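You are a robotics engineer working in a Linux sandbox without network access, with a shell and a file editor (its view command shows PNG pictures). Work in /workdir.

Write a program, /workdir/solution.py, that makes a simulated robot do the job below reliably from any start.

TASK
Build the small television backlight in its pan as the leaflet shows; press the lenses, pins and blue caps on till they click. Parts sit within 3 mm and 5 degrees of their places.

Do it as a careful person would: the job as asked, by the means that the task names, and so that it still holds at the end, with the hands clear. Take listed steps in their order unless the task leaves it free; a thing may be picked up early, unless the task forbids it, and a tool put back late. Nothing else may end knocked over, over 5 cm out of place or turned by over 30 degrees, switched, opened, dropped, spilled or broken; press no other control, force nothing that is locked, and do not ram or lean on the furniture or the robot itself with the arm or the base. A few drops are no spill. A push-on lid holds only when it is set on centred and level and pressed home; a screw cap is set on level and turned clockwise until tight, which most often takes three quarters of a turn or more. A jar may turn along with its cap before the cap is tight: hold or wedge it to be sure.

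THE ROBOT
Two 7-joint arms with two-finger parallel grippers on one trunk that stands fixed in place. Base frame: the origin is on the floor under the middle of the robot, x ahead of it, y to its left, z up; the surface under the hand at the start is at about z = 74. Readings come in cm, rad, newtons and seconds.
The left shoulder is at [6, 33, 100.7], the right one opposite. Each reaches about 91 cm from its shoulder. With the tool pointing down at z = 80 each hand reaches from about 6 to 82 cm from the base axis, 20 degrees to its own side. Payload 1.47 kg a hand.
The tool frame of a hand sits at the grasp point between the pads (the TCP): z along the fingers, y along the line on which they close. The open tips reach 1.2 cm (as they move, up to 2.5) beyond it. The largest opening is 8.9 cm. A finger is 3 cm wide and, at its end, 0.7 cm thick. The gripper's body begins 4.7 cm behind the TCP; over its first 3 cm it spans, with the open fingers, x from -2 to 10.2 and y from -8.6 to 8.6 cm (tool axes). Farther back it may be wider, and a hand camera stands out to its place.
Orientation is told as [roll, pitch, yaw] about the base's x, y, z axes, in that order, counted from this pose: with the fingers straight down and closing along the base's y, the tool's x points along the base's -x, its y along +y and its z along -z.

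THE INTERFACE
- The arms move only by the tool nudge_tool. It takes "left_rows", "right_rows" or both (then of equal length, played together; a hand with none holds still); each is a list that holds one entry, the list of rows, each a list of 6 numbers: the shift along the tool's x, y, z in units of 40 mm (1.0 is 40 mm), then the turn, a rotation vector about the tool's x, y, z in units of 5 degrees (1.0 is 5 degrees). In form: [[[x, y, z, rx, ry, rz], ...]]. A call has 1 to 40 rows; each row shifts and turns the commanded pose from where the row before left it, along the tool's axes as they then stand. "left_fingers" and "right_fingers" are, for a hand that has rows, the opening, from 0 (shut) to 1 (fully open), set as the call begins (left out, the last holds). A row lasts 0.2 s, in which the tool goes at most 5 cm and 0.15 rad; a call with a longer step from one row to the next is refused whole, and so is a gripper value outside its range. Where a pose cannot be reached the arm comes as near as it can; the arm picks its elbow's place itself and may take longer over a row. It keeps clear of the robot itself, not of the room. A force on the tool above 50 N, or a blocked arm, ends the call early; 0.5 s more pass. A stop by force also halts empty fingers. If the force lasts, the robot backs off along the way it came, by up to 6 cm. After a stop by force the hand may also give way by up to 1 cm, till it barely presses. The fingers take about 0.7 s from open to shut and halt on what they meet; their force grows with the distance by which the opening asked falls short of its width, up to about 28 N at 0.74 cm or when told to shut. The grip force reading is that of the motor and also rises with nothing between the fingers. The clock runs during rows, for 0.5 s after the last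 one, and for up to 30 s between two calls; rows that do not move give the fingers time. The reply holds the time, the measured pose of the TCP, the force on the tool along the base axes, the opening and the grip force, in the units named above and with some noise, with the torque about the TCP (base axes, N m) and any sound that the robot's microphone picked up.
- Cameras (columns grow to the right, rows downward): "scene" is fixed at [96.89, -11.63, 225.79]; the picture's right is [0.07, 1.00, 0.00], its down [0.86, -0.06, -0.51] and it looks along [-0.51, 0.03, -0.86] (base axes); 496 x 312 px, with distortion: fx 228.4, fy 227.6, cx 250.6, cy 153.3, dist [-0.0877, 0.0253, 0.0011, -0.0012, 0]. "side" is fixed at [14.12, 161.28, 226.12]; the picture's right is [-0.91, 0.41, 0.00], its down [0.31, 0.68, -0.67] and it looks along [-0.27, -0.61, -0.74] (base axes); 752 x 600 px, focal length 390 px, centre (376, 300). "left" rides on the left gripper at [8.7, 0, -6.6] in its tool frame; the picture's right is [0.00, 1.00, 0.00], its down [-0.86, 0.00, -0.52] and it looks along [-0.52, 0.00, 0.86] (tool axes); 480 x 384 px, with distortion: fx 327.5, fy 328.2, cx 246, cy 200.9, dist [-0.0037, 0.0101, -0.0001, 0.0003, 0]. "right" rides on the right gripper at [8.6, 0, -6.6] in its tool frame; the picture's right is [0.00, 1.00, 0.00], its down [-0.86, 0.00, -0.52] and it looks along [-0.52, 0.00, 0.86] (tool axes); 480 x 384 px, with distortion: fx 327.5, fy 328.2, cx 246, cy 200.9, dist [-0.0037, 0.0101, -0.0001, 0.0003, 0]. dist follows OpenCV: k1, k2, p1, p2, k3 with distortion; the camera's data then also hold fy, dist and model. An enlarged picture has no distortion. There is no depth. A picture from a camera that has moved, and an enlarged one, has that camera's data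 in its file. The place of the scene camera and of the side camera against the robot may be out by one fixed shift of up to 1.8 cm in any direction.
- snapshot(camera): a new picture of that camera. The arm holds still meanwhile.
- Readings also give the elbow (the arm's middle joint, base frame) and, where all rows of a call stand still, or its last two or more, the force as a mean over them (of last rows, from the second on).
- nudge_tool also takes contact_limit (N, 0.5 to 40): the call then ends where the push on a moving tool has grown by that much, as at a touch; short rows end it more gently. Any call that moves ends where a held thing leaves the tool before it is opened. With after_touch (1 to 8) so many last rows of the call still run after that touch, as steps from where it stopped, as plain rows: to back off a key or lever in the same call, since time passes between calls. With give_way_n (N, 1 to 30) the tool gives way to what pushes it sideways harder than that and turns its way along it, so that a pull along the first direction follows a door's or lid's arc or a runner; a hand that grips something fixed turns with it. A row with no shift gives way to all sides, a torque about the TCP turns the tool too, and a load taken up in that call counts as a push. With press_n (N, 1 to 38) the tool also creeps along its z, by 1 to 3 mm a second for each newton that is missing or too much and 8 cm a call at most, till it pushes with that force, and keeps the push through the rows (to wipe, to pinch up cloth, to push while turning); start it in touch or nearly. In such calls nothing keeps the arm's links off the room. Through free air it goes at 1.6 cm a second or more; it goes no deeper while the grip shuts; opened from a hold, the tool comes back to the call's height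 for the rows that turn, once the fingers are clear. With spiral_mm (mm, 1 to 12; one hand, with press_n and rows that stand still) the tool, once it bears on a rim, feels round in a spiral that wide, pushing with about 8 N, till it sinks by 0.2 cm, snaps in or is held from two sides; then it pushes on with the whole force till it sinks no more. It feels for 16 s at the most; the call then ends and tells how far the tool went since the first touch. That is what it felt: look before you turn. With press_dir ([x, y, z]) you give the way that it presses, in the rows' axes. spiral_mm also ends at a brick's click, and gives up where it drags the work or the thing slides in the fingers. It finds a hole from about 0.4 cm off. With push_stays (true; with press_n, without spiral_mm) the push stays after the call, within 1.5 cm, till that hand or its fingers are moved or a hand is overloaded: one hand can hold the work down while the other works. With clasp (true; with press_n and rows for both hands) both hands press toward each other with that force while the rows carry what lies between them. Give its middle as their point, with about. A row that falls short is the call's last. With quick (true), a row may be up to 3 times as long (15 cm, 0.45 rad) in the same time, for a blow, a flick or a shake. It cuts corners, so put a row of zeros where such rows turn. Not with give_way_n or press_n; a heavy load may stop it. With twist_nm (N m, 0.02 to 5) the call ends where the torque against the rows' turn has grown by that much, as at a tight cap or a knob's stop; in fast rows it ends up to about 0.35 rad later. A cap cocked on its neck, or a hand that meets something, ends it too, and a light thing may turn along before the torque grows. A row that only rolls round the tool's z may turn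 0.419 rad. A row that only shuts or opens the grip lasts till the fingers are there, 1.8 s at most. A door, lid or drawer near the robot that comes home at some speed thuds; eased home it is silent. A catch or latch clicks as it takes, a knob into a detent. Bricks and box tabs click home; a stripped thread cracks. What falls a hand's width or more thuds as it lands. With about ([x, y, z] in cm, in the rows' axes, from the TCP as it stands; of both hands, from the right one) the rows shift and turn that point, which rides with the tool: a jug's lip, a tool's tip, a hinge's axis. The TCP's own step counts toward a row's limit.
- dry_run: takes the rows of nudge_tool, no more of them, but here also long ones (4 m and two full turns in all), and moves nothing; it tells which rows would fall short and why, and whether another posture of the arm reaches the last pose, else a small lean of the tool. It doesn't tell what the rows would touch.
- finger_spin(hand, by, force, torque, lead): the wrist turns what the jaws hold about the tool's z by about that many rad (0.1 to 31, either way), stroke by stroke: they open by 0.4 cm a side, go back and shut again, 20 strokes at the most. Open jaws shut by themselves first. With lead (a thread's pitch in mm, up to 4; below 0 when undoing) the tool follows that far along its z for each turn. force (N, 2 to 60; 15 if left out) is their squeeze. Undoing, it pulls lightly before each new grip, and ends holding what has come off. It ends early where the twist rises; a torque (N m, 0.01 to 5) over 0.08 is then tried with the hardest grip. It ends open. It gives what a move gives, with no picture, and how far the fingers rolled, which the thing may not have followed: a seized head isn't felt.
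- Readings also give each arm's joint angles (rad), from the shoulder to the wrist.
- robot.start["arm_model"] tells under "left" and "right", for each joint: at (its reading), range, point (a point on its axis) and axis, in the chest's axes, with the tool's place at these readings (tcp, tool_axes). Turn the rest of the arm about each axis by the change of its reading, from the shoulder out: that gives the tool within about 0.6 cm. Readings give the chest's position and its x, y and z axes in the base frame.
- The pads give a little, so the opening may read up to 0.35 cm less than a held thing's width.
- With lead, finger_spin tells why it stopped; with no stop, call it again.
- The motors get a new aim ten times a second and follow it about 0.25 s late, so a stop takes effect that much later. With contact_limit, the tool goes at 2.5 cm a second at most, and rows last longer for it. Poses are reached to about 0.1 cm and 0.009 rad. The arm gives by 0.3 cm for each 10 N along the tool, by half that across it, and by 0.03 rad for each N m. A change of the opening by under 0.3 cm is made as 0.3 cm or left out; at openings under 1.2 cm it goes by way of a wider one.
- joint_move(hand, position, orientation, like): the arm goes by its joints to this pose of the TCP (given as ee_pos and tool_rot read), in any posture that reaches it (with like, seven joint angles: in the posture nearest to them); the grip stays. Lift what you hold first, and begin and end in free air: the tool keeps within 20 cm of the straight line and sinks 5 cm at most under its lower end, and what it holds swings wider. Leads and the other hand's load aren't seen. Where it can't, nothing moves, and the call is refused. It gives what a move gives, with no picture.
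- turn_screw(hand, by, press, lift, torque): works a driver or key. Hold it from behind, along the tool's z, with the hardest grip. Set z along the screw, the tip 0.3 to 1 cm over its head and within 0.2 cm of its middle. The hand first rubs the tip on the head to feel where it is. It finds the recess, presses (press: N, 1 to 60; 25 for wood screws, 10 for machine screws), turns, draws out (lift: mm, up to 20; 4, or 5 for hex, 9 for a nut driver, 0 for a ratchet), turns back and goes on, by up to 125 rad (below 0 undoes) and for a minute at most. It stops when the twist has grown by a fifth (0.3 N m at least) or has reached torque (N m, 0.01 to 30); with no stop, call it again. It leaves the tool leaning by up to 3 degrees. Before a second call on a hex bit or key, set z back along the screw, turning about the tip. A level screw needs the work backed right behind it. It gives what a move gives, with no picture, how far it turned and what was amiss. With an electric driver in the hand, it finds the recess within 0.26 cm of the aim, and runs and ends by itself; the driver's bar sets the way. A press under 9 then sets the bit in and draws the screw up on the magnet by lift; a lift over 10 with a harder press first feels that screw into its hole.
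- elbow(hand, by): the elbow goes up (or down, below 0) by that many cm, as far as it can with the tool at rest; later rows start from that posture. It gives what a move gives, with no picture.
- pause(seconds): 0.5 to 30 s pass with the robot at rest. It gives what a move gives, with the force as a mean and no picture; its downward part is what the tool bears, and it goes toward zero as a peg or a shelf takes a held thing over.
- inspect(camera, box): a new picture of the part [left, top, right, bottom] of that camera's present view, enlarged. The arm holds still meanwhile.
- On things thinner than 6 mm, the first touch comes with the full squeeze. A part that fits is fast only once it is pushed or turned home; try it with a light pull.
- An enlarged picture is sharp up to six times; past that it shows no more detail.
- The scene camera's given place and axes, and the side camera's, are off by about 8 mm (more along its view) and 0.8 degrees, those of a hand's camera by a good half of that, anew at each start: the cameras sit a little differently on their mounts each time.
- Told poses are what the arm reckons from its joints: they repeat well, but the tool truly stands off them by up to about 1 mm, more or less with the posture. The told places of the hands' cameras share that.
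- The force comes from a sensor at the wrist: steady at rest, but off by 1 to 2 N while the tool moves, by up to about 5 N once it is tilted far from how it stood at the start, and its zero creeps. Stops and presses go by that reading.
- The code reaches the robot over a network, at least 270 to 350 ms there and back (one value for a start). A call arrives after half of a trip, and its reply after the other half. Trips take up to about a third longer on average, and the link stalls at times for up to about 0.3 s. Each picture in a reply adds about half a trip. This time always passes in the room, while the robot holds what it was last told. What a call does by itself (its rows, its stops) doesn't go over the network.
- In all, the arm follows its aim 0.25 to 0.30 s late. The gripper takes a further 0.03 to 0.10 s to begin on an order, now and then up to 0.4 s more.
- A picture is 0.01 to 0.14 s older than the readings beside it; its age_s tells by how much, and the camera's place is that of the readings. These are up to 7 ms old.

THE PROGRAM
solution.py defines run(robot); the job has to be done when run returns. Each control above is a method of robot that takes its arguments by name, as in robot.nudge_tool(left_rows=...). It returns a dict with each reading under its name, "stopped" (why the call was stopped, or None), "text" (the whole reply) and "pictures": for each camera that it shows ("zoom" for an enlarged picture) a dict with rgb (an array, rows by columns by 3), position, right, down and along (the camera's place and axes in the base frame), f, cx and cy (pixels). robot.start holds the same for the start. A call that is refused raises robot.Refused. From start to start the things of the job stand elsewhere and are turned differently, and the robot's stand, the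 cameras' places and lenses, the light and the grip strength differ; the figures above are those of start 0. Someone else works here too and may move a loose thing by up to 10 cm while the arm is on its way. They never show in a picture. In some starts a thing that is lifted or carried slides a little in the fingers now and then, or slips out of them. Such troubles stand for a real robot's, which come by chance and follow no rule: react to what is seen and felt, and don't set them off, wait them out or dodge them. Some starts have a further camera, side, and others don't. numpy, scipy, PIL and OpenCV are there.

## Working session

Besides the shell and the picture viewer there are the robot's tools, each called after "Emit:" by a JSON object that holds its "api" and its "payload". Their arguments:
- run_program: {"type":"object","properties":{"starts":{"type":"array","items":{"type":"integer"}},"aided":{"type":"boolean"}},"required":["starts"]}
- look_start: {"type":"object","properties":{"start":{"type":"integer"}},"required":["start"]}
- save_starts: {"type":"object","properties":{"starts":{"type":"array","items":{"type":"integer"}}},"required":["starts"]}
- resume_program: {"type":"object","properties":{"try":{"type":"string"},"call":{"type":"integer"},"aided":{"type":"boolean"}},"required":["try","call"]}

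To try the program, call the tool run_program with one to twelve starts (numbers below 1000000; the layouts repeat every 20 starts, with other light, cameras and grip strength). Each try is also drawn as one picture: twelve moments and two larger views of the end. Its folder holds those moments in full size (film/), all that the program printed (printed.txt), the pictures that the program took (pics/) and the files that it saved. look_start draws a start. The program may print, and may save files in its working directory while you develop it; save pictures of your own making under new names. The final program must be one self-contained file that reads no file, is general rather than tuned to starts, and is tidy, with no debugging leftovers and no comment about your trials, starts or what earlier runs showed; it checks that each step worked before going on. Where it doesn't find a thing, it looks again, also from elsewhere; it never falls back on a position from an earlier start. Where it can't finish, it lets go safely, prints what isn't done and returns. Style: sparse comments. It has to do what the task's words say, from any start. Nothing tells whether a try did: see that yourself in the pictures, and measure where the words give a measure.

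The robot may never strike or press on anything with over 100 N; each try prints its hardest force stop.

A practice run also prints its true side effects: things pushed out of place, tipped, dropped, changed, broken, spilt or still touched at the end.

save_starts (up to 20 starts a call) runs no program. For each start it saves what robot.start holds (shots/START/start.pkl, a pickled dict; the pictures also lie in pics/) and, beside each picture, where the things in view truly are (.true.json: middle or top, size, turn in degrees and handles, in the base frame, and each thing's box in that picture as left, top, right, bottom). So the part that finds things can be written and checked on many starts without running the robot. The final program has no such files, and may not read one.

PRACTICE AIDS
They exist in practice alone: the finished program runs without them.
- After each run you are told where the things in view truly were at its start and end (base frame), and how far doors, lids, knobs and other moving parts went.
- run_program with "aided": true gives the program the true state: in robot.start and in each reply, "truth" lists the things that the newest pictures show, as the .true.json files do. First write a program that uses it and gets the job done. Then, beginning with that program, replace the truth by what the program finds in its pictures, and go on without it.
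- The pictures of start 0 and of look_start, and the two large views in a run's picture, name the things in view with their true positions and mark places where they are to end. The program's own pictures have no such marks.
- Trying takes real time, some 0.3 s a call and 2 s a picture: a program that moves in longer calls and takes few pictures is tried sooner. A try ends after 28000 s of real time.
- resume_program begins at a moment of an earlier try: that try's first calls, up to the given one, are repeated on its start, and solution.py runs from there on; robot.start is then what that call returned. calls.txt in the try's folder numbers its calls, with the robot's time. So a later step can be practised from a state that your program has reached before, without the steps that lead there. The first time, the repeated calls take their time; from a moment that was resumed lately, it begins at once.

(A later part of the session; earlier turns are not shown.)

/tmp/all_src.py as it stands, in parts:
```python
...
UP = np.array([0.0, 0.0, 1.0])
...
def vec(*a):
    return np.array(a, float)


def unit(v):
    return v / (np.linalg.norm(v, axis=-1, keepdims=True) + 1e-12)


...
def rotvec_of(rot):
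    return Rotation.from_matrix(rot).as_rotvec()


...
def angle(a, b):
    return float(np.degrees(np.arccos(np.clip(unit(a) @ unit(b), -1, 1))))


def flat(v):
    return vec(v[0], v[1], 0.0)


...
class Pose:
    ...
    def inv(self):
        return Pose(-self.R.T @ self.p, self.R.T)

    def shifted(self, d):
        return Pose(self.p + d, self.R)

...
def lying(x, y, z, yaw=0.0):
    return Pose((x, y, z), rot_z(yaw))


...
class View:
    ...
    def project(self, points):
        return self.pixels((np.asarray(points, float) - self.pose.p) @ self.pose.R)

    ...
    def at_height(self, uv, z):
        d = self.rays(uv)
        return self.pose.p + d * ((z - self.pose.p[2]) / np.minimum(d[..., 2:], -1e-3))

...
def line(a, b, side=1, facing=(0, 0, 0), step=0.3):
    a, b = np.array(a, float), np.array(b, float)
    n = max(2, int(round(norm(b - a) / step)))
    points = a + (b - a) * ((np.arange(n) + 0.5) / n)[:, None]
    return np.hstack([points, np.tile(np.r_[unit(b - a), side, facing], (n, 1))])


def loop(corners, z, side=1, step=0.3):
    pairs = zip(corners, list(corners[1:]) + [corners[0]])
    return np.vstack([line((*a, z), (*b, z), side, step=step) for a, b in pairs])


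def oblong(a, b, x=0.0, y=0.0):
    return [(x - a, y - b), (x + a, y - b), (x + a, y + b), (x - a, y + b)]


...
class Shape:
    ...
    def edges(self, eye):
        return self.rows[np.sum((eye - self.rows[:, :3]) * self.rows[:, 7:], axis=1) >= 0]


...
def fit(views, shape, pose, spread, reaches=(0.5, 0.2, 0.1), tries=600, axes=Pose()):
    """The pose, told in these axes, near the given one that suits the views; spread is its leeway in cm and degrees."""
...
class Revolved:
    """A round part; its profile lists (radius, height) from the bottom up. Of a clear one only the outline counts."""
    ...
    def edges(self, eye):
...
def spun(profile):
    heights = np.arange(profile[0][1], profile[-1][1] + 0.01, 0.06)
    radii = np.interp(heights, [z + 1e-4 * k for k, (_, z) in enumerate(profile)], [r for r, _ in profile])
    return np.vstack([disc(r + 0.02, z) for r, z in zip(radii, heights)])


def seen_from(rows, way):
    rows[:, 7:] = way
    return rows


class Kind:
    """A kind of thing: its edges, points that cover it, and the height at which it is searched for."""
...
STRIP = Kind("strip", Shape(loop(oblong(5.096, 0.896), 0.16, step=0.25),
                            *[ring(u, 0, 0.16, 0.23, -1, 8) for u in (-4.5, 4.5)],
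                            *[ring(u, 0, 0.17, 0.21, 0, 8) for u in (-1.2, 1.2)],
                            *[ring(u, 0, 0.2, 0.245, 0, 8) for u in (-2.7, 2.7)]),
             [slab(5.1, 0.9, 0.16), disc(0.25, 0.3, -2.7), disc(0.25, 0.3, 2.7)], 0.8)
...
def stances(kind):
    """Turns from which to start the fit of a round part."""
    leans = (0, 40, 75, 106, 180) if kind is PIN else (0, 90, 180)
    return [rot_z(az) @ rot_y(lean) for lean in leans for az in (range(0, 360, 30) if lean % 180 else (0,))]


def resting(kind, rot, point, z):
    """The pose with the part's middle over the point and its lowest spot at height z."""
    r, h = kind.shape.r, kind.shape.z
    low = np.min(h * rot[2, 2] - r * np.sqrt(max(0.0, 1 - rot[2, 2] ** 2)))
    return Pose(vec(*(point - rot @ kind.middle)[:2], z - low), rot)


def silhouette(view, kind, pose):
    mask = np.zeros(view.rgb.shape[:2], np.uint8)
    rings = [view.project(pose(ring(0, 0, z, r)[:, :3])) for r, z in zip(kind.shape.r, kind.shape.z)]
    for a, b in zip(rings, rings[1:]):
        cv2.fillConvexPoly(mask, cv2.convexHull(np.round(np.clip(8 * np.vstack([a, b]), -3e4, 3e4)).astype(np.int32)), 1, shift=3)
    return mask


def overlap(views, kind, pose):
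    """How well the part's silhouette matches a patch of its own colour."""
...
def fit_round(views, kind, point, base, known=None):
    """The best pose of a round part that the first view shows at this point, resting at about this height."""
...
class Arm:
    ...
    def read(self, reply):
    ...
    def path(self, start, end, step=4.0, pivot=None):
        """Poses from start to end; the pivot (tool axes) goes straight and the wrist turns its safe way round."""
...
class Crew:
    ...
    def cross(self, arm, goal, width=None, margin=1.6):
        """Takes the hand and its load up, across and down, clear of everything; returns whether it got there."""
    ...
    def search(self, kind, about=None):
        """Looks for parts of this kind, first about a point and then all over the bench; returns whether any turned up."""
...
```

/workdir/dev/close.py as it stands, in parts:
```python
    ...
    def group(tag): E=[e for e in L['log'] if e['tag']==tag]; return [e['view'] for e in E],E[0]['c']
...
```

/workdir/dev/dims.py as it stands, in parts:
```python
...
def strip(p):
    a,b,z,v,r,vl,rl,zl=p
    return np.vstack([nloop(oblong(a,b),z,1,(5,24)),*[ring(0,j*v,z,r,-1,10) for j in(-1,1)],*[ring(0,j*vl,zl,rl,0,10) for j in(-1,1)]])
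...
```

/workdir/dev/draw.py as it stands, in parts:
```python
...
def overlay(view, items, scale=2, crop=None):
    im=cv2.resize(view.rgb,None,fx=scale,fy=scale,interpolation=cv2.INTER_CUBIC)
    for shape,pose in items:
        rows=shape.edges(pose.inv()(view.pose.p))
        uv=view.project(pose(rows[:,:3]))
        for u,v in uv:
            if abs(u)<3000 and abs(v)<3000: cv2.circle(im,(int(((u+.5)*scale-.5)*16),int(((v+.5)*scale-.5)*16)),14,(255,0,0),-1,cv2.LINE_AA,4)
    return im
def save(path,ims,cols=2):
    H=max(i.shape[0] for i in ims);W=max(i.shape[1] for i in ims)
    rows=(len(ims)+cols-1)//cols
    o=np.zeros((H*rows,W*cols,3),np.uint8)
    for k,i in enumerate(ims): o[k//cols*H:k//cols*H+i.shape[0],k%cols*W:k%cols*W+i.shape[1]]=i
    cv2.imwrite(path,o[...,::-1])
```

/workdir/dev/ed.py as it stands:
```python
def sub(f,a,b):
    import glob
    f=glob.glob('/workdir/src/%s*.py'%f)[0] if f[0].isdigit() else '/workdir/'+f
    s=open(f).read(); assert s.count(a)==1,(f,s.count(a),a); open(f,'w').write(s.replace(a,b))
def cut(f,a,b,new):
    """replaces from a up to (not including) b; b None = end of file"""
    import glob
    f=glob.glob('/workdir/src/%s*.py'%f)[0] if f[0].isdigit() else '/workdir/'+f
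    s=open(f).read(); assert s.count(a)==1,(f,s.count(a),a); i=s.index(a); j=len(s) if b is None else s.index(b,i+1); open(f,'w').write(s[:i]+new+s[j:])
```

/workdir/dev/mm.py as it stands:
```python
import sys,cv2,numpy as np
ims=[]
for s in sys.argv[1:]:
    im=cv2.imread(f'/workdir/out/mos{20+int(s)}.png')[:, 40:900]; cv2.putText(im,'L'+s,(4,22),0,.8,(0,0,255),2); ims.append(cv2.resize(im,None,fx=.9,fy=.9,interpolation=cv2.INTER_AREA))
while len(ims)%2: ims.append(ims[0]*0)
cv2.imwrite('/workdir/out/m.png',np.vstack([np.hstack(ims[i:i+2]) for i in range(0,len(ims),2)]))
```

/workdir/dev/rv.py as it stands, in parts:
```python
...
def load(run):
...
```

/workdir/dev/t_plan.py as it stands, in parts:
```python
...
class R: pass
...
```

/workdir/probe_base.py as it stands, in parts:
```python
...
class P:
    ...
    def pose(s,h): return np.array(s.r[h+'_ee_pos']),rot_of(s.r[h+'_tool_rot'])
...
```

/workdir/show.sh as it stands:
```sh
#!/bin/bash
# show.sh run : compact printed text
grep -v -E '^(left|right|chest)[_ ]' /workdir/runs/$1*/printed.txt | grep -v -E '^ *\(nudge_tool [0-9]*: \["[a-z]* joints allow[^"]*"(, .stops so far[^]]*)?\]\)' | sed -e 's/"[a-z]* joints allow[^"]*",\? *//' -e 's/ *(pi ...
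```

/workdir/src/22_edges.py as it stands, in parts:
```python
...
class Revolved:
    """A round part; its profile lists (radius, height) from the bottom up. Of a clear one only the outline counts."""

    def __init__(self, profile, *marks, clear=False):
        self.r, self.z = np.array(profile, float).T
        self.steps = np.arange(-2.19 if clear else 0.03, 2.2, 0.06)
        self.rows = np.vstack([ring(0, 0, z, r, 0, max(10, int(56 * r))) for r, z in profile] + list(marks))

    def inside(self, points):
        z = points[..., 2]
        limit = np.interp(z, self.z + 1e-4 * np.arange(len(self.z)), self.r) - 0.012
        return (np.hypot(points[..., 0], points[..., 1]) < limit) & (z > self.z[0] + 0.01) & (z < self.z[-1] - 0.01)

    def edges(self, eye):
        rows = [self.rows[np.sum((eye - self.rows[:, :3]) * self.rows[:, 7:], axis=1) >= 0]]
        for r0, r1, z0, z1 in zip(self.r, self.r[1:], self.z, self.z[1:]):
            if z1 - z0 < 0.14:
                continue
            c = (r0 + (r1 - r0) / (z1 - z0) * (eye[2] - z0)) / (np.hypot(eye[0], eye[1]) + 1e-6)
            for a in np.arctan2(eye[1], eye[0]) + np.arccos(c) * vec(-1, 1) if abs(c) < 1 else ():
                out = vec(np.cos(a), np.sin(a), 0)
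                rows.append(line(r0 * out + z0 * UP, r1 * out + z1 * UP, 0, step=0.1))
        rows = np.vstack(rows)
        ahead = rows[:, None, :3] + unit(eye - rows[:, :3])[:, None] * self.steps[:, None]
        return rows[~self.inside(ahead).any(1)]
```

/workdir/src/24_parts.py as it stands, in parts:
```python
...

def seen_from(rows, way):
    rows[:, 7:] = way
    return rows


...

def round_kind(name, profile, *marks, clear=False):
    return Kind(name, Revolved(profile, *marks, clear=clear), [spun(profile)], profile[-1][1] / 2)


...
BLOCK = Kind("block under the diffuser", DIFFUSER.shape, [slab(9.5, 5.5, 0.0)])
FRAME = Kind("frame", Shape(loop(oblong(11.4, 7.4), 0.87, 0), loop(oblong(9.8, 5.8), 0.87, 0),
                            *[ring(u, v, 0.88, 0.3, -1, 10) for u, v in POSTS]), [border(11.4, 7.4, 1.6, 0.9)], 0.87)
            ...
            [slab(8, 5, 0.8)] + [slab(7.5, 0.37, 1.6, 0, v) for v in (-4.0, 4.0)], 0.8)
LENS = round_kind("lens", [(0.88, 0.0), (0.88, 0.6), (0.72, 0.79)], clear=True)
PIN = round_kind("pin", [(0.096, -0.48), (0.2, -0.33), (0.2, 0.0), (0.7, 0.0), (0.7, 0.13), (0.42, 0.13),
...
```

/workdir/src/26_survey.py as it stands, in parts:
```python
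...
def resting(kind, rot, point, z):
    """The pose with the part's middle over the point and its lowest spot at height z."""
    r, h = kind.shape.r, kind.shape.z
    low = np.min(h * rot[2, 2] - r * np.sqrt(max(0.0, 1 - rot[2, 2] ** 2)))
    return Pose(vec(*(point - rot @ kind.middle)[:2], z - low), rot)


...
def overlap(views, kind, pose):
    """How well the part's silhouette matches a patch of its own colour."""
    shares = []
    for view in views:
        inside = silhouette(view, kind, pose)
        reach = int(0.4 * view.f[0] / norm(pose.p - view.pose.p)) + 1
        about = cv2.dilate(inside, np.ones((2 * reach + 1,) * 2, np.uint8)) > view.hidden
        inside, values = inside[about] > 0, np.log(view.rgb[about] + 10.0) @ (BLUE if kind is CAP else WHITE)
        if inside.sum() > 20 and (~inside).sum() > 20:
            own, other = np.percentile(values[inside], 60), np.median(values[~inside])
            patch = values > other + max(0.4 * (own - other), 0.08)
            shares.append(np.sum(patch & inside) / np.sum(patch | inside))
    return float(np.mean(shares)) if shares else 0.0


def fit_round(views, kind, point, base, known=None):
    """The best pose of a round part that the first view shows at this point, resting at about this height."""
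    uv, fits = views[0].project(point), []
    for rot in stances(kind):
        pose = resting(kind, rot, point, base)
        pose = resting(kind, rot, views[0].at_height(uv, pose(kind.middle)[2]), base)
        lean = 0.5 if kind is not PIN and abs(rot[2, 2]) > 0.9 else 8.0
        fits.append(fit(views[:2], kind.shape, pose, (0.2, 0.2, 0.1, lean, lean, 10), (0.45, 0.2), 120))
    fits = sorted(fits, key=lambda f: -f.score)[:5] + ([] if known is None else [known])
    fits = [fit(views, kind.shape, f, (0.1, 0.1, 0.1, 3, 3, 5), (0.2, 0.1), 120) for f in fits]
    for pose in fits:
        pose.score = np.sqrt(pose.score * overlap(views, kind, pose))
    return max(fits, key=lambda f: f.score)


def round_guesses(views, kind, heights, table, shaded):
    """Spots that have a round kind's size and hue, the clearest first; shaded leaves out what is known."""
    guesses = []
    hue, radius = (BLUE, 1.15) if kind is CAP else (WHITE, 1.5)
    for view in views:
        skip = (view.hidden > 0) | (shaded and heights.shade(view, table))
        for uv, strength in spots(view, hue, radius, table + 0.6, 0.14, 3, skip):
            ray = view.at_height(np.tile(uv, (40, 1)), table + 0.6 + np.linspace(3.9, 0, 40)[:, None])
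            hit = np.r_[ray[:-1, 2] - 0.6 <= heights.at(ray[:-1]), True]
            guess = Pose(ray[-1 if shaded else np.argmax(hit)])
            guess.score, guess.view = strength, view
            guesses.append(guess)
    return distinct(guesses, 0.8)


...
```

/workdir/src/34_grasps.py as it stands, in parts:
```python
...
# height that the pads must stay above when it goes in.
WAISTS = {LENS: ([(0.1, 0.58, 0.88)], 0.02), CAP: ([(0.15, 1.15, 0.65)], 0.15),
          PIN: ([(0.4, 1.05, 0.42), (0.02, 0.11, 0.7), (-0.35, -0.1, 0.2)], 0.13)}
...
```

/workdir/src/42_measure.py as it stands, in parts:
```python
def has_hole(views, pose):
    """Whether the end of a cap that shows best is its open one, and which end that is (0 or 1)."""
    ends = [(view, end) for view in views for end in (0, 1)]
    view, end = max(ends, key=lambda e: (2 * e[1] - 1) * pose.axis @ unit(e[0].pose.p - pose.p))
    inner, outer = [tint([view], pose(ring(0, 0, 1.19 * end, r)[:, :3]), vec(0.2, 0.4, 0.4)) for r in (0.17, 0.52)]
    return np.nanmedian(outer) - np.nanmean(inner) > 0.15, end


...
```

```bash
cd /workdir; cat > /tmp/a.py <<'E'
import sys; sys.path.insert(0,'/workdir/dev')
from rv import *
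V=load('021_start60')
P=lying(74.65,8.58,74.1,-36)
f=fit([V[29],V[30]],STRIP.shape,P,(.2,.2,0,0,0,3),(.5,.2,.08),300); print(f.p,f.yaw,f.score)
save('/workdir/out/m.png',[V[29].rgb,V[30].rgb,overlay(V[30],[(STRIP.shape,f)],1)],3)
E
python3 /tmp/a.py
```

```text
[74.739  8.542 74.1  ] -35.93909266326159 0.5305884940537423
```

View /workdir/out/m.png

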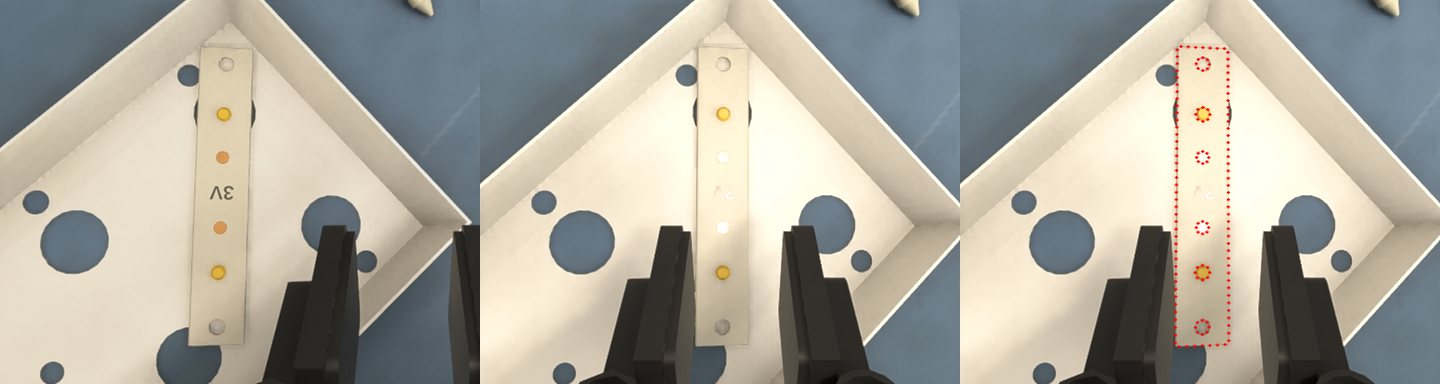

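```bash
cd /workdir; W=170 ./show.sh 021_start61 | awk '/pick diffuser/{f=1} f' | grep -v -E 'untangle|^ *$' | head -84
```

```text
 pick diffuser right fit 1.2 [ 71.7 -35.8 78. ] [96. -. .]
 short .01 False width 2.41 [ .5 -.3 -.7]
#88 hold firm .85 [ .01 -.03 .03] -.38 loose .85 [ .01 -.04 .05] [ .01 -.1 .39]
#89 hold firm .78 [-.02 .01 -. ] .09 loose .78 [-.02 .01 -.02] [-.04 .12 -.14]
 pan .63 [ .09 -.06 .03] -.11 .03
 aim [-90. . -.] [ .04 -. .01] [ .01 -. -.03]
 sway 1.47 [ .3 .8 -1.4]
 down .11 [-.2 .1 -.3]
#90 seated .83 pan .00 [[.1, -.07, .25], [.09, -.07, .2], [.1, -.05, .3], [.09, -.05, .25]]
## checkpoint 400 t 733 done 13
#91 large .7 [ 54.76 -47.65 73.99] .34
 level .68 [ 54.76 -47.66 74. ]
 pick frame right fit .4 [ 61. -52.6 76.7] [-94. -. .]
 short .07 False width 1.59 [ .1 -.3 -.9]
#92 hold firm .74 [-.05 .07 -.08] .12 loose .77 [-.02 .08 -.29] [ .89 .55 -.05]
#93 hold firm .69 [-. .04 . ] -.03 loose .82 [-. .35 -.12] [1.11 4.39 .46]
 pan .83 [.09 .23 .04] -.01 .08
 aim [90. -4. -1.] [ .01 -.06 -. ] [-.02 -.1 -.16]
 sway 1.35 [-1.2 1.9 -.6]
 down .76 [-.3 1. -1.3]
#94 hold firm .69 [-. . .02] .04 loose .75 [-.01 -.27 -.11] [-.73 -2.48 -.36]
#95 hold firm .74 [.01 .01 .03] -.04 loose .77 [-.01 .06 -.13] [.96 1.18 .07]
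 pan .79 [ . -.28 .12] -.15 .21
 aim [90. -4. -1.] [.01 .07 .04] [ .33 .12 -.02]
 sway 1.11 [-1.5 2.3 -.4]
 down .74 [-.7 .8 -.6]
#96 hold firm .68 [-. . .03] .09 loose .71 [-.01 .14 -.06] [-1.34 1.97 -.61]
#97 hold firm .75 [.01 .01 .02] .02 loose .76 [-. .06 -.14] [.28 1.29 .06]
 pan .67 [ . -.09 .05] .71 .01
 aim [90. -4. -1.] [ .03 -.01 .05] [ .33 -.22 -.2 ]
 sway 1.33 [-1.2 1.9 -.3]
 down .57 [-.4 1. -.7]
#98 hold firm .61 [.04 .02 .09] .27 loose .76 [-.02 -.27 -.5 ] [-.33 .12 -.27]
#99 hold firm .75 [. . .] .0 loose .76 [-.01 -.1 -.1 ] [ 1. -.72 -.11]
 pan .89 [ .02 -.39 .02] .38 .17
 aim [90. -4. -1.] [.04 .02 .03] [-.19 -.19 -.02]
 sway 1.64 [-.8 -.4 -.3]
 down 1.63 [-.8 -.4 -.6]
#100 hold firm .77 [-.01 -.01 -.01] -.01 loose .78 [-.02 -.07 -.16] [ 1.05 -.15 -.08]
 set down [ 61.61 -48.8 76.99] [-75. -4.22 -.79] .00
## checkpoint 454 t 832 done 13
#101 large .61 [ 53.98 -45.97 74. ] .74
 level .58 [ 53.98 -45.98 74. ]
 pick frame right fit .3 [ 61.5 -48.7 76.7] [-75. -. .]
 short .04 False width 1.59 [ . -.4 -.6]
#102 hold firm .70 [-.03 .03 -.06] .23 loose .73 [-.02 .06 -.16] [ .95 -.28 -.19]
#103 hold firm .64 [ . .05 -. ] .06 loose .79 [-. .36 -.08] [.51 4.17 .34]
 pan .87 [.04 .29 . ] .21 .05
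 aim [91. -4. -1.] [-.03 -.04 -.07] [-.3 .09 .07]
 sway 1.9 [-1.2 .5 -.9]
 down 1.71 [-.3 .4 -1.6]
#104 hold firm .70 [. .01 .01] .06 loose .72 [-.02 .06 -.17] [ 1.12 1.25 -.01]
#105 hold firm .78 [.01 .01 .03] -.01 loose .80 [-.01 .03 -.06] [ .78 .44 -.01]
 pan .82 [ .12 -.17 -.02] .17 .02
 aim [91. -4. -1.] [-.03 -. -.04] [-.02 .15 . ]
 sway 1.31 [-2.7 .5 -.2]
 down .88 [-.8 .5 -.9]
#106 hold firm .68 [-.01 -. . ] .03 loose .70 [-.02 .1 -.05] [-.82 1.25 -.57]
#107 hold firm .70 [.01 .01 .02] .03 loose .75 [-.02 .08 -.16] [1.87 1.4 .06]
 pan .81 [-.06 -.22 .09] -.1 .08
 aim [91. -4. -1.] [-.07 .1 -.07] [-.65 .37 .03]
 sway 1.21 [ .1 .9 -1. ]
 down .52 [-.2 .3 .3]
#108 hold firm .55 [ . -.02 -.04] .21 loose .72 [-.03 .2 -.31] [1.26 4.17 .12]
 set down [ 61.5 -48.69 76.79] [-75.09 -.11 -.17] 8.52
## checkpoint 501 t 912 done 13
#109 large .5 [ 53.98 -46.4 73.86] 5.76
 level .58 [ 53.89 -46.16 74. ]
 pick frame right fit .7 [ 61.4 -48.8 76.7] [-75. -. .]
 short -.01 False width 1.59 [ .2 -.4 -.5]
#110 hold firm .71 [-. .02 -.07] -.04 loose .73 [ .01 .06 -.17] [ .86 -.25 .08]
#111 hold firm .75 [-. .04 -. ] -.03 loose .78 [-.02 .39 -.18] [1.42 4.93 .53]
 pan .78 [.01 .02 .01] .68 .06
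 aim [91. . -.] [.03 .02 .01] [-.07 .34 .03]
 sway 1.6 [-2.5 -.2 .1]
 down 1.58 [-.8 -.6 -1.1]
#112 hold firm .74 [-.02 -.02 . ] -.1 loose .76 [-.02 .03 -.16] [-.35 1.42 .13]
#113 hold firm .72 [.02 .01 .01] .12 loose .78 [.03 .28 .11] [.22 3.03 .23]
 pan .74 [-.15 -.24 .1 ] -.01 .08
 aim [91. . -.] [-. .02 -.08] [-.11 .06 .11]
 sway 1.1 [ 1.5 -.1 -1.8]
 down -.02 [ .5 -.3 .2]
#114 seated .58 pan .00 [[.1, -.04, .16], [.1, -.04, .19], [.1, -.03, .07], [.1, -.03, .1]]
## checkpoint 529 t 962 done 14
```

```bash
cd /workdir; W=170 ./show.sh 021_start62 | grep -B3 -A7 drag | head -30; grep -i strip runs/021_start62/*.txt | tail -3 | cut -c1-200
```

```text
 down .05 [.9 . .7]
#31 seated .77 pan .87 [[-.03, .04, -.31], [-.03, .05, -.34], [-.02, .04, -.02], [-.02, .04, -.05]]
## checkpoint 105 t 196 done 2
 drag right [80.45 -7.88 76.99] [17.8 20. . ] [ .74 -10.97 . ]
#32 #33 strip .57 0 [ 81.27 -20.43 73.82] .73
 level .43 [ 81.26 -20.4 74. ]
strip: there is no room for the fingers
## checkpoint 119 t 230 done 2
#34 #35 strip .64 0 [ 81.25 -20.42 74.03] 4.89
 level .64 [ 81.24 -20.42 74. ]
#36 strip .54 0 [ 81.24 -20.43 73.86] 1.97
runs/021_start62/printed.txt:strip: it isn't where it was seen
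runs/021_start62/printed.txt:   search strip [(array([ 82. , -18.9,  73.9]), np.float64(0.95))]
runs/021_start62/printed.txt:                                                                                                                                                                           
```

```bash
cd /workdir; W=170 ./show.sh 021_start61 | grep -A12 'pick cap' | sed -n '14,26p'; python3 dev/rv.py 021_start61 3 1.0 92 93 114 115 116 117
```

```text
--
 pick cap right fit 2.9 [43. 10.6 77.1] [48. 15. -.]
 short -.06 False width 1.28 [ .3 -.3 -.9]
#117 hold firm .60 [-.04 .02 . ] .0 loose .71 [-.22 -.15 -.49] [-.41 8.76 -.08]
#118 hold firm .62 [.01 .01 . ] .0 loose .64 [-.08 -.02 -.12] [.46 .82 .05]
#119 pan .58 [-.08 -. -.1 ] .13 .04
#120 #121 pan found .57 [.05 .15 .09] 91.35
#122 hold firm .62 [ . -. .] .0 loose .62 [-.08 -.03 -.11] [.33 .63 .04]
#123 pan .58 [-.14 -.13 -.11] .06 .05
 aim [25. 7. .] [ .02 .05 -. ] [-.22 .16 -.01]
 down .29
 (nudge_tool 556: ['heard: snap'])
 press [-.2 -.2 23.9] True [-.17 -.11 -.48]
```

View /workdir/out/m.png

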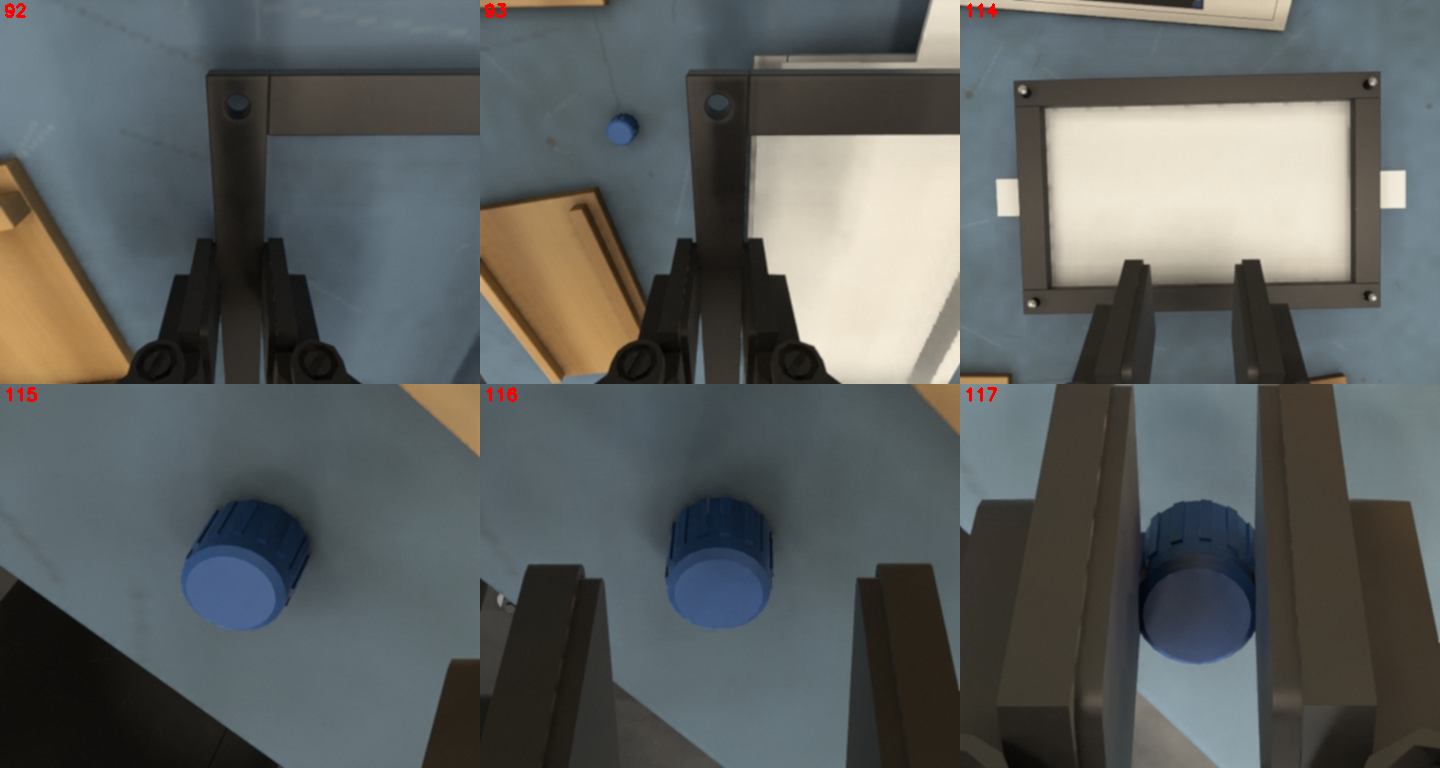

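```bash
cd /workdir; cat > dev/stats.py <<'E'
import sys,glob,re,collections
for d in sorted(sum([glob.glob(f'/workdir/runs/{a}*') for a in sys.argv[1:]],[])):
    t=open(d+'/printed.txt').read(); out=collections.OrderedDict(); k=None
    for l in t.splitlines():
        m=re.match(r'\s+pick (\S+) (\S+) (\S+)',l)
        if m: k=m.group(1); out.setdefault(k,[]).append(m.group(3)[0] if m.group(3)!='fit' else '')
        elif k:
            for key,c in (('      aim','a'),('   set down','D'),('slipped','S'),("didn't close",'X'),("sit right",'R'),("isn't in its place",'P'),('pan found','F')):
                if key in l: out[k][-1]+=c
            if l.startswith('      press'): out[k][-1]+='' if 'True' in l else 'n'
    ts=re.findall(r'checkpoint \d+ t (\d+)',t)
    print(d.split('/')[-1],' '.join(f"{k[:3]}[{' '.join(v)}]" for k,v in out.items()),'lost',t.count("isn't where"),'room',t.count('no room'),'drag',t.count('   drag'),'t',ts[-1:] ,t[t.rfind('END'):].strip()[:60])
E
python3 dev/stats.py 020 021
cat > /tmp/a.py <<'E'
import sys; sys.path.insert(0,'/workdir/dev')
from rv import *
V=load('021_start61')
vs=[V[115],V[116]]
p=vs[1].at_height(vec(238,185),74.6)
for r,z,R0,h in [(.65,1.19,.65,1.19),(.54,1.08,.65,1.19),(.52,1.06,.65,1.19),(.5,1.05,.65,1.2),(.52,1.05,.63,1.2),(.54,1.1,.63,1.2),(.5,1.08,.62,1.2),(.55,1.05,.65,1.2)]:
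    S=Revolved([(R0,0),(R0,z),(r,h)])
    f=fit(vs,S,Pose(flat(p)+74*UP),(.3,.3,.1,0,0,0),(.5,.2,.1,.05),300); print(r,z,R0,h,f.p.round(2),round(f.score,3))
E
python3 /tmp/a.py
```

```text
020_start25  lost 0 room 0 drag 0 t [] 
020_start32  lost 0 room 0 drag 0 t [] 
020_start35  lost 0 room 0 drag 0 t [] 
020_start37  lost 0 room 0 drag 0 t [] 
021_start60 str[aaa a] ref[D] lost 0 room 6 drag 0 t ['267'] END {'strip': 1, 'lens': 6, 'reflector': 1, 'pin': 2, 'diffu
021_start61 str[a a D a] len[a a a a a a] ref[a] pin[tD tD tD a a] cap[D Fa a Fa Fa] dif[a] fra[aaaaD aaaD aa] lost 2 room 0 drag 0 t ['1172'] END {}
021_start62 str[a X a X X X] lost 3 room 2 drag 1 t ['322'] END {'strip': 1, 'lens': 6, 'reflector': 1, 'pin': 2, 'diffu
021_start63 str[aa S S D a] lost 7 room 0 drag 0 t ['359'] END {'strip': 1, 'lens': 6, 'reflector': 1, 'pin': 2, 'diffu
021_start64 str[a D sX a] lost 1 room 0 drag 0 t ['337'] END {'strip': 1, 'lens': 6, 'reflector': 1, 'pin': 2, 'diffu
021_start65 str[a S S a a] fra[D a] len[a a a a a a] ref[a] pin[tD sD tD a a] dif[a] cap[a a a a] lost 0 room 1 drag 0 t ['990'] END {}
021_start66 str[D a a a] len[a a a a a a] ref[a] pin[sD tD tD a a] dif[a] fra[aa] cap[a Fa a a] lost 1 room 0 drag 0 t ['955'] END {}
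021_start67 str[a a a] len[S a a S a S sX a sD sD sD] lost 2 room 1 drag 0 t ['530'] END {'lens': 2, 'reflector': 1, 'pin': 2, 'diffuser': 1, 'fr
0.65 1.19 0.65 1.19 [42.64 10.13 73.9 ] 0.64
0.54 1.08 0.65 1.19 [42.64 10.13 74.01] 0.604
0.52 1.06 0.65 1.19 [42.67 10.16 74.07] 0.557
0.5 1.05 0.65 1.2 [42.64 10.13 74.03] 0.501
0.52 1.05 0.63 1.2 [42.74 10.16 74.14] 0.495
0.54 1.1 0.63 1.2 [42.68 10.15 74.02] 0.533
0.5 1.08 0.62 1.2 [42.75 10.22 74.14] 0.448
0.55 1.05 0.65 1.2 [42.64 10.13 74.02] 0.598
```

```bash
cd /workdir; cat > /tmp/a.py <<'E'
import sys; sys.path.insert(0,'/workdir/dev')
from rv import *
import re
for run in ('021_start61','021_start65','021_start66'):
  V=load(run); txt=open(V.dir+'/printed.txt').read().splitlines()
  for i,l in enumerate(txt):
    if 'pick cap' in l:
        before=[int(re.search(r'pic (\d+)',x).group(1)) for x in txt[:i] if '(pic' in x][-2:]
        vs=[V[k] for k in before]; hv=V[before[1]+1]
        m=[x for x in txt[:i] if x.startswith('      round')][-1]; p=np.array(re.findall(r'\[(.*?)\]',m)[1].split(),float)
        tool=np.array(re.findall(r'\[(.*?)\]',l)[0].split(),float)
        out=run[-2:]
        for prof,clear in (([(.65,0),(.65,1.19)],False),([(.65,0),(.65,1.08),(.54,1.19)],True),([(.64,0),(.64,1.08),(.54,1.2)],True),([(.65,0),(.65,1.05),(.55,1.2)],True)):
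            S=Revolved(prof,clear=clear)
            f=fit(vs,S,Pose(p-.6*UP),(.3,.3,.1,4,4,0),(.5,.2,.1,.05),300)
            g=fit(vs,S,Pose(p-.6*UP),(.3,.3,.02,0,0,0),(.5,.2,.1,.05),300)
            hold=hv.tool.inv()@g.shifted((hv.tool.p[2]-tool[2])*UP)
            H=Shape(S.edges((hv.tool@hold).inv()(hv.pose.p)))
            h=fit([hv],H,hold,(.3,.04,.3,1,10,1),(.7,.35,.15,.07),axes=hv.tool)
            out+=' | %.2f z%.2f a%.0f; %.2f %s %.0f'%(f.score,f.p[2],angle(f.axis,UP),h.score,(h.p-hold.p)[::2].round(2),np.degrees(rotvec_of(h.R@hold.R.T))[1])
        print(out)
E
python3 /tmp/a.py
```

```text
61 | 0.57 z73.97 a0; 0.70 [-0.22  0.36] 8 | 0.58 z74.13 a1; 0.91 [0.04 0.  ] -1 | 0.53 z74.14 a4; 0.89 [ 0.03 -0.02] 1 | 0.56 z74.16 a2; 0.88 [0.06 0.06] 3
61 | 0.64 z73.89 a1; 0.71 [-0.31  0.28] 9 | 0.62 z74.04 a2; 0.88 [ 0.12 -0.15] 3 | 0.57 z74.06 a5; 0.88 [ 0.2  -0.18] 4 | 0.61 z74.05 a4; 0.87 [ 0.24 -0.25] 1
61 | 0.74 z73.78 a1; 0.76 [-0.32  0.42] 8 | 0.72 z73.88 a2; 0.86 [ 0.08 -0.  ] 3 | 0.70 z73.92 a5; 0.81 [ 0.08 -0.03] 6 | 0.72 z73.92 a4; 0.85 [ 0.06 -0.06] 4
61 | 0.64 z73.95 a1; 0.65 [ 0.22 -0.22] -5 | 0.63 z74.08 a3; 0.81 [0.06 0.04] 3 | 0.61 z74.11 a4; 0.76 [ 0.08 -0.02] 5 | 0.63 z74.11 a3; 0.81 [ 0.12 -0.04] 4
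61 | 0.61 z73.74 a1; 0.61 [0.07 0.01] -1 | 0.61 z73.87 a4; 0.76 [0.1  0.06] 5 | 0.57 z73.86 a1; 0.75 [0.12 0.01] 7 | 0.61 z73.90 a4; 0.81 [ 0.12 -0.01] 6
65 | 0.66 z74.02 a0; 0.70 [ 0.1  -0.13] -6 | 0.65 z74.13 a0; 0.86 [ 0.03 -0.  ] 1 | 0.63 z74.12 a1; 0.81 [ 0.04 -0.05] 3 | 0.64 z74.12 a1; 0.86 [ 0.07 -0.02] 3
65 | 0.69 z73.85 a1; 0.74 [ 0.25 -0.26] -6 | 0.67 z73.97 a3; 0.90 [ 0.08 -0.05] 3 | 0.64 z74.01 a4; 0.89 [ 0.12 -0.08] 5 | 0.67 z74.00 a3; 0.90 [ 0.13 -0.08] 4
65 | 0.65 z73.92 a1; 0.76 [ 0.44 -0.45] -6 | 0.65 z74.02 a1; 0.81 [-0.14  0.17] 6 | 0.64 z74.06 a1; 0.82 [-0.15  0.14] 8 | 0.64 z74.05 a0; 0.81 [-0.11  0.14] 7
65 | 0.62 z73.85 a0; 0.68 [ 0.12 -0.32] -8 | 0.61 z73.97 a3; 0.75 [-0.16  0.04] 1 | 0.58 z73.98 a4; 0.73 [-0.1   0.05] 9 | 0.61 z73.99 a3; 0.75 [-0.12  0.02] 3
66 | 0.67 z73.86 a0; 0.73 [ 0.3  -0.53] -8 | 0.66 z73.98 a3; 0.83 [-0.01 -0.12] 4 | 0.61 z73.83 a6; 0.82 [ 0.01 -0.18] 7 | 0.62 z73.83 a8; 0.82 [ 0.05 -0.22] 5
66 | 0.74 z73.77 a0; 0.80 [-0.34  0.4 ] 8 | 0.70 z73.87 a1; 0.88 [-0.    0.05] 5 | 0.69 z73.90 a3; 0.87 [-0.13  0.2 ] 14 | 0.70 z73.91 a2; 0.88 [-0.01  0.01] 7
66 | 0.69 z73.89 a1; 0.73 [-0.08  0.08] -1 | 0.69 z73.99 a3; 0.86 [ 0.01 -0.  ] 4 | 0.66 z74.01 a3; 0.84 [ 0.11 -0.07] 4 | 0.69 z74.02 a3; 0.89 [ 0.06 -0.04] 4
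66 | 0.69 z73.85 a1; 0.73 [-0.02 -0.03] -1 | 0.67 z73.97 a3; 0.86 [ 0.   -0.02] 6 | 0.65 z73.98 a4; 0.84 [ 0.09 -0.01] 9 | 0.67 z74.01 a4; 0.86 [ 0.06 -0.07] 7
```

```bash
cd /workdir
cp -r src /tmp/src_ctx5; cat dev/shapefit.py | head -40; cat dev/data.py; awk '/^== 3$/,/^== 4$/' alltruth.txt | grep pin; awk '/^== 18$/,/^== 19$/' alltruth.txt | grep pin; cd dev; python3 - <<'E'
from t_plan import *
for s in (23,38):
    th=pickle.load(open(f'/tmp/bench{s}.pkl','rb'))[0]
    print(s,[(p.round(2),round(angle(R[:,2],UP))) for n,p,R in th if n=='pin'])
E
```

```text
import sys; sys.path.insert(0,'/workdir/dev')
from data import *; from draw import *
globals().update(src())
np.set_printoptions(precision=3,suppress=True,linewidth=190)
def shapefit(groups, make, p0, sp, reaches=(0.3,0.15,0.08,0.08), verbose=True):
    """groups: list of dict(views, pose, pspread, fspread); make(p)->rows (same count for all p). Joint Gauss-Newton."""
    p=np.array(p0,float); sp=np.array(sp,float); n=len(p)
    for g in groups: g.setdefault('x',np.zeros(12))
    for reach in reaches:
        H=np.diag(1/np.maximum(sp,1e-6)**2); b=-H@(p-p0); back=[]
        rows=make(p); dP=[(make(p+1e-4*np.eye(n)[j])[:,:3]-rows[:,:3])/1e-4 for j in range(n)]
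        for g in groups:
            sg=np.maximum(np.r_[g['ps'],g['fs']],1e-6)
            rel=lambda v,x:(v.told@g.get('fix',Pose()).stepped(x[6:])).inv()@g['pose'].stepped(x[:6])
            Js=[];rs=[];ws=[]
            for v in g['views']:
                sh=Shape(np.c_[rows]); R=rel(v,g['x'])
                idx=np.flatnonzero(np.sum((R.inv().p-rows[:,:3])*rows[:,7:],1)>=0)
                q=R(rows[idx,:3]); idx=idx[v.holds(v.pixels(q),2)&(q[:,2]>2)]
                t=Trace(v,R,sh,reach)
                if not t.count: continue
                J=[t.shift(rel(v,g['x']+1e-5*np.eye(12)[j]))/1e-5 for j in range(12)]
                J+=[np.sum((v.pixels(R(rows[idx,:3]+1e-4*d[idx]))-t.uv)*t.normal,1)/1e-4 for d in dP]
                m,w=t.nearest(np.zeros(t.count),max(0.8,0.5*reach*t.scale))
                Js.append(np.array(J).T); rs.append(m); ws.append(w/max(.7,.02*t.scale)**2)
            J=np.vstack(Js); r=np.concatenate(rs); w=np.concatenate(ws)
            A=J.T@(J*w[:,None]); c=J.T@(w*r)
            A[:12,:12]+=np.diag(1/sg**2); c[:12]-=g['x']/sg**2
            Ai=np.linalg.inv(A[:12,:12])
            H+=A[12:,12:]-A[12:,:12]@Ai@A[:12,12:]; b+=c[12:]-A[12:,:12]@Ai@c[:12]
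            back.append((Ai,c[:12],A[:12,12:])); g['rms']=np.sqrt(np.sum(w*r*r)/w.sum())
        d=np.linalg.solve(H,b); p+=d
        for g,(Ai,c,B) in zip(groups,back): g['x']=g['x']+Ai@(c-B@d)
        if verbose: print(reach,p,np.mean([g['rms'] for g in groups]).round(3))
    return p,np.sqrt(np.diag(np.linalg.inv(H)))
def nloop(c,z,side=1,n=(30,18)):
    return np.vstack([line((*c[k],z),(*c[(k+1)%4],z),side,step=norm(np.subtract(c[k],c[(k+1)%4]))/n[k%2]) for k in range(4)])
import pickle, glob, numpy as np
from PIL import Image
def load(start):
    d=glob.glob(f'/workdir/runs/01[012]_start{start}')[0]
    L=pickle.load(open(d+'/log.pkl','rb'))
    fs=[f for f in sorted(glob.glob(d+'/pics/*.png')) if '/000_' not in f]
    assert len(fs)==len(L['log']),(len(fs),len(L['log']))
    for e,f in zip(L['log'],fs):
        e['pic']['rgb']=np.array(Image.open(f).convert('RGB')); e['file']=f
    return L
def src(*names):
    g={}
    code=''.join(open(f).read()+'\n\n' for f in sorted(glob.glob('/workdir/src/*.py')) if not names or any(n in f for n in names))
    open('/tmp/all_src.py','w').write(code)
    exec(compile(code,'/tmp/all_src.py','exec'),g)
    return g
def survey(start,g):
    """calibrated survey views of a dataset start"""
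    import os
    L=load(start); out=[]
    Pose,View,Rotation=g['Pose'],g['View'],g['Rotation']
    for h in('left','right'):
        E=[e for e in L['log'] if e['h']==h and e['tag'] in('survey','pan')]
        V=[View(e['pic']) for e in E]
        M=[Pose(e['pos'],Rotation.from_euler('xyz',e['rot']).as_matrix()@np.diag([-1.,1,-1])).inv()@v.told for e,v in zip(E,V)]
        a=g['Arm'].__new__(g['Arm']); a.mount=Pose(np.median([m.p for m in M],0),Rotation.from_matrix([m.R for m in M]).mean().as_matrix()); a.width=8.88; a.fix=Pose()
        c=f'/tmp/fix_{start}_{h}.pkl'
        if os.path.exists(c):
            a.fix=Pose(*pickle.load(open(c,'rb')))
            for v in V: v.pose=v.told@a.fix; a.mask(v)
        else:
            assert a.calibrate(V[:4]),(start,h)
            for v in V: v.pose=v.told@a.fix; a.mask(v)
            pickle.dump((a.fix.p,a.fix.R),open(c,'wb'))
        for e,v in zip(E,V): v.tag=e['tag']; v.h=h; v.fix=a.fix
        out+=V
    return out,L['truth']
   support pin [48.6, 36.6, 73.5] 146.0 180 [72.4, 74.6]
   support pin [50.1, 13.8, 74.8] 131.0 83 [73.8, 75.7]
   support pin [54.2, 4.2, 75.3] 24.0 106 [74.2, 76.4]
   support pin [47.7, 30.7, 74.5] 113.0 106 [73.3, 75.8]
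23 [(array([48.79, 36.13, 75.54]), 179), (array([49.41, 13.77, 74.85]), 88)]
38 [(array([48.27, 30.67, 74.62]), 107)]
```

```bash
cd /workdir; cat > /tmp/e.py <<'E'
import sys; sys.path.insert(0,'/workdir/dev')
from ed import *
# shapes
sub('24','''def seen_from(rows, way):
    rows[:, 7:] = way
    return rows
''','''def walls(corners, low, high):
    """The outline that upright walls show; what they bound lies to the left of the way round the corners."""
    rows = []
    for a, b in zip(corners, corners[1:] + corners[:1]):
        out = unit(np.cross(vec(*b, 0) - vec(*a, 0), UP))
        rows += [line((*a, high), (*b, high), 0, -out), line((*a, low), (*b, low), 0, out)]
    return np.vstack(rows)
''')
sub('24','''FRAME = Kind("frame", Shape(loop(oblong(11.4, 7.4), 0.87, 0), loop(oblong(9.8, 5.8), 0.87, 0),''',
'''FRAME = Kind("frame", Shape(walls(oblong(11.4, 7.4), 0.01, 0.88), walls(oblong(9.8, 5.8)[::-1], 0.01, 0.88),''')
sub('24','''def round_kind(name, profile, *marks, clear=False):
    return Kind(name, Revolved(profile, *marks, clear=clear), [spun(profile)], profile[-1][1] / 2)''',
'''def round_kind(name, profile, plain=False):
    return Kind(name, Revolved(profile, plain), [spun(profile)], profile[-1][1] / 2)''')
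cut('24','LENS = round_kind',None,'''LENS = round_kind("lens", [(0.88, 0.0), (0.88, 0.6), (0.72, 0.79)], plain=True)
CAP = round_kind("cap", [(0.65, 0.0), (0.65, 1.08), (0.54, 1.19)], plain=True)
PIN_PROFILE = [(0.096, -0.48), (0.2, -0.33), (0.2, 0.0), (0.7, 0.0), (0.7, 0.13), (0.42, 0.13), (0.42, 1.07),
               (0.39, 1.07), (0.07, 1.72)]
PIN, PIN_HEAD, PIN_FOOT = [round_kind("pin", part) for part in (PIN_PROFILE, PIN_PROFILE[3:], PIN_PROFILE[:5])]
STRIP_ON_WHITE = Shape(STRIP.shape.rows * vec(1, 1, 1, 1, 1, 1, 0, 1, 1, 1))


def exposed(kind, rot):
    """What shows of a part: an upright pin hangs in a gap by its flange."""
    if kind is PIN and abs(rot[2, 2]) > 0.97:
        return PIN_HEAD if rot[2, 2] > 0 else PIN_FOOT
    return kind
''')
sub('22','''Of a clear one only the outline counts."""

    def __init__(self, profile, *marks, clear=False):''','''Of a plain one only the outline counts."""

    def __init__(self, profile, plain):''')
sub('22','-2.19 if clear else','-2.19 if plain else')
sub('22','for r, z in profile] + list(marks))','for r, z in profile])')
sub('22','rows = [self.rows[np.sum((eye - self.rows[:, :3]) * self.rows[:, 7:], axis=1) >= 0]]','rows = [self.rows]')
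sub('26','''    r, h = kind.shape.r, kind.shape.z
    low =''','''    r, h = exposed(kind, rot).shape.r, exposed(kind, rot).shape.z
    low =''')
sub('26','inside = silhouette(view, kind, pose)','inside = silhouette(view, exposed(kind, pose.R), pose)')
cut('26','def fit_round','def round_guesses','''def fit_round(views, kind, point, base, known=None):
    """The best pose of a round part that the first view shows at this point, resting at about this height."""
    uv, fits = views[0].project(point), []
    for rot in stances(kind):
        shown = exposed(kind, rot)
        pose = resting(kind, rot, point, base)
        pose = resting(kind, rot, views[0].at_height(uv, pose(shown.middle)[2]), base)
        lean = 0.5 if abs(rot[2, 2]) > 0.9 else 8.0
        fits.append(fit(views[:2], shown.shape, pose, (0.2, 0.2, 0.1, lean, lean, 10), (0.45, 0.2), 120))
    fits = sorted(fits, key=lambda f: -f.score)[:5] + ([] if known is None else [known])
    fits = [fit(views, exposed(kind, f.R).shape, f, (0.1, 0.1, 0.1, 3, 3, 5), (0.2, 0.1), 120) for f in fits]
    for pose in fits:
        pose.score = np.sqrt(pose.score * overlap(views, kind, pose))
    return max(fits, key=lambda f: f.score)


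''')
sub('34','CAP: ([(0.15, 1.15, 0.65)], 0.15)','CAP: ([(0.15, 1.05, 0.65)], 0.15)')
sub('42','for r in (0.17, 0.52)]','for r in (0.17, 0.48)]')
E
python3 /tmp/e.py; cd dev; cat t_small.py | head -30
```

```text
from shapefit import *
import time,sys
g=globals(); ims=[]
for s in map(int,sys.argv[1:]):
    V,T=survey(s,g); V=[v for v in V if v.tag=='survey']; t0=time.time()
    th=pickle.load(open(f'/tmp/th{s}.pkl','rb'))
    K={k.name:k for k in (PAN,FRAME,DIFFUSER,REFLECTOR,BOARD,REST,STRIP)}
    things=[Thing(K[n],Pose(p,R)) for n,p,R,sc in th if sc>.5 or n=='strip']
    bare=bare_bench(V,74.04); H=Heights(np.full(bare.shape,74.04,np.float32),things)
    for kind,name in((PIN,'pin'),(CAP,'cap')):
        t0=time.time(); out=''
        D=[P for P in round_guesses(V,kind,H,74.04,True) if bare[cells(P(ring(0,0,0,1.8)[:,:3]))].mean()>.3][:10]
        tt=[t for t in T if name in t['name'] and 'box' not in t['name']]
        for P in D:
            near=[P.view]+[v for v in showing(V,kind,P,3) if v is not P.view][:2]
            F=fit_round(near,kind,P.p,74.04); t=min(tt,key=lambda t:norm(F(kind.middle)[:2]-t['centre'][:2])); e=norm(F(kind.middle)[:2]-t['centre'][:2])
            out+=f' [{F.score:.2f} e{e:.1f} {angle(F.axis,UP):.0f}/{t["tilt"]}]' if e<1 else f' ({F.score:.2f} @{F.p[0]:.0f},{F.p[1]:.0f})'
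        print(s,name,round(time.time()-t0,1),out,flush=True)
```

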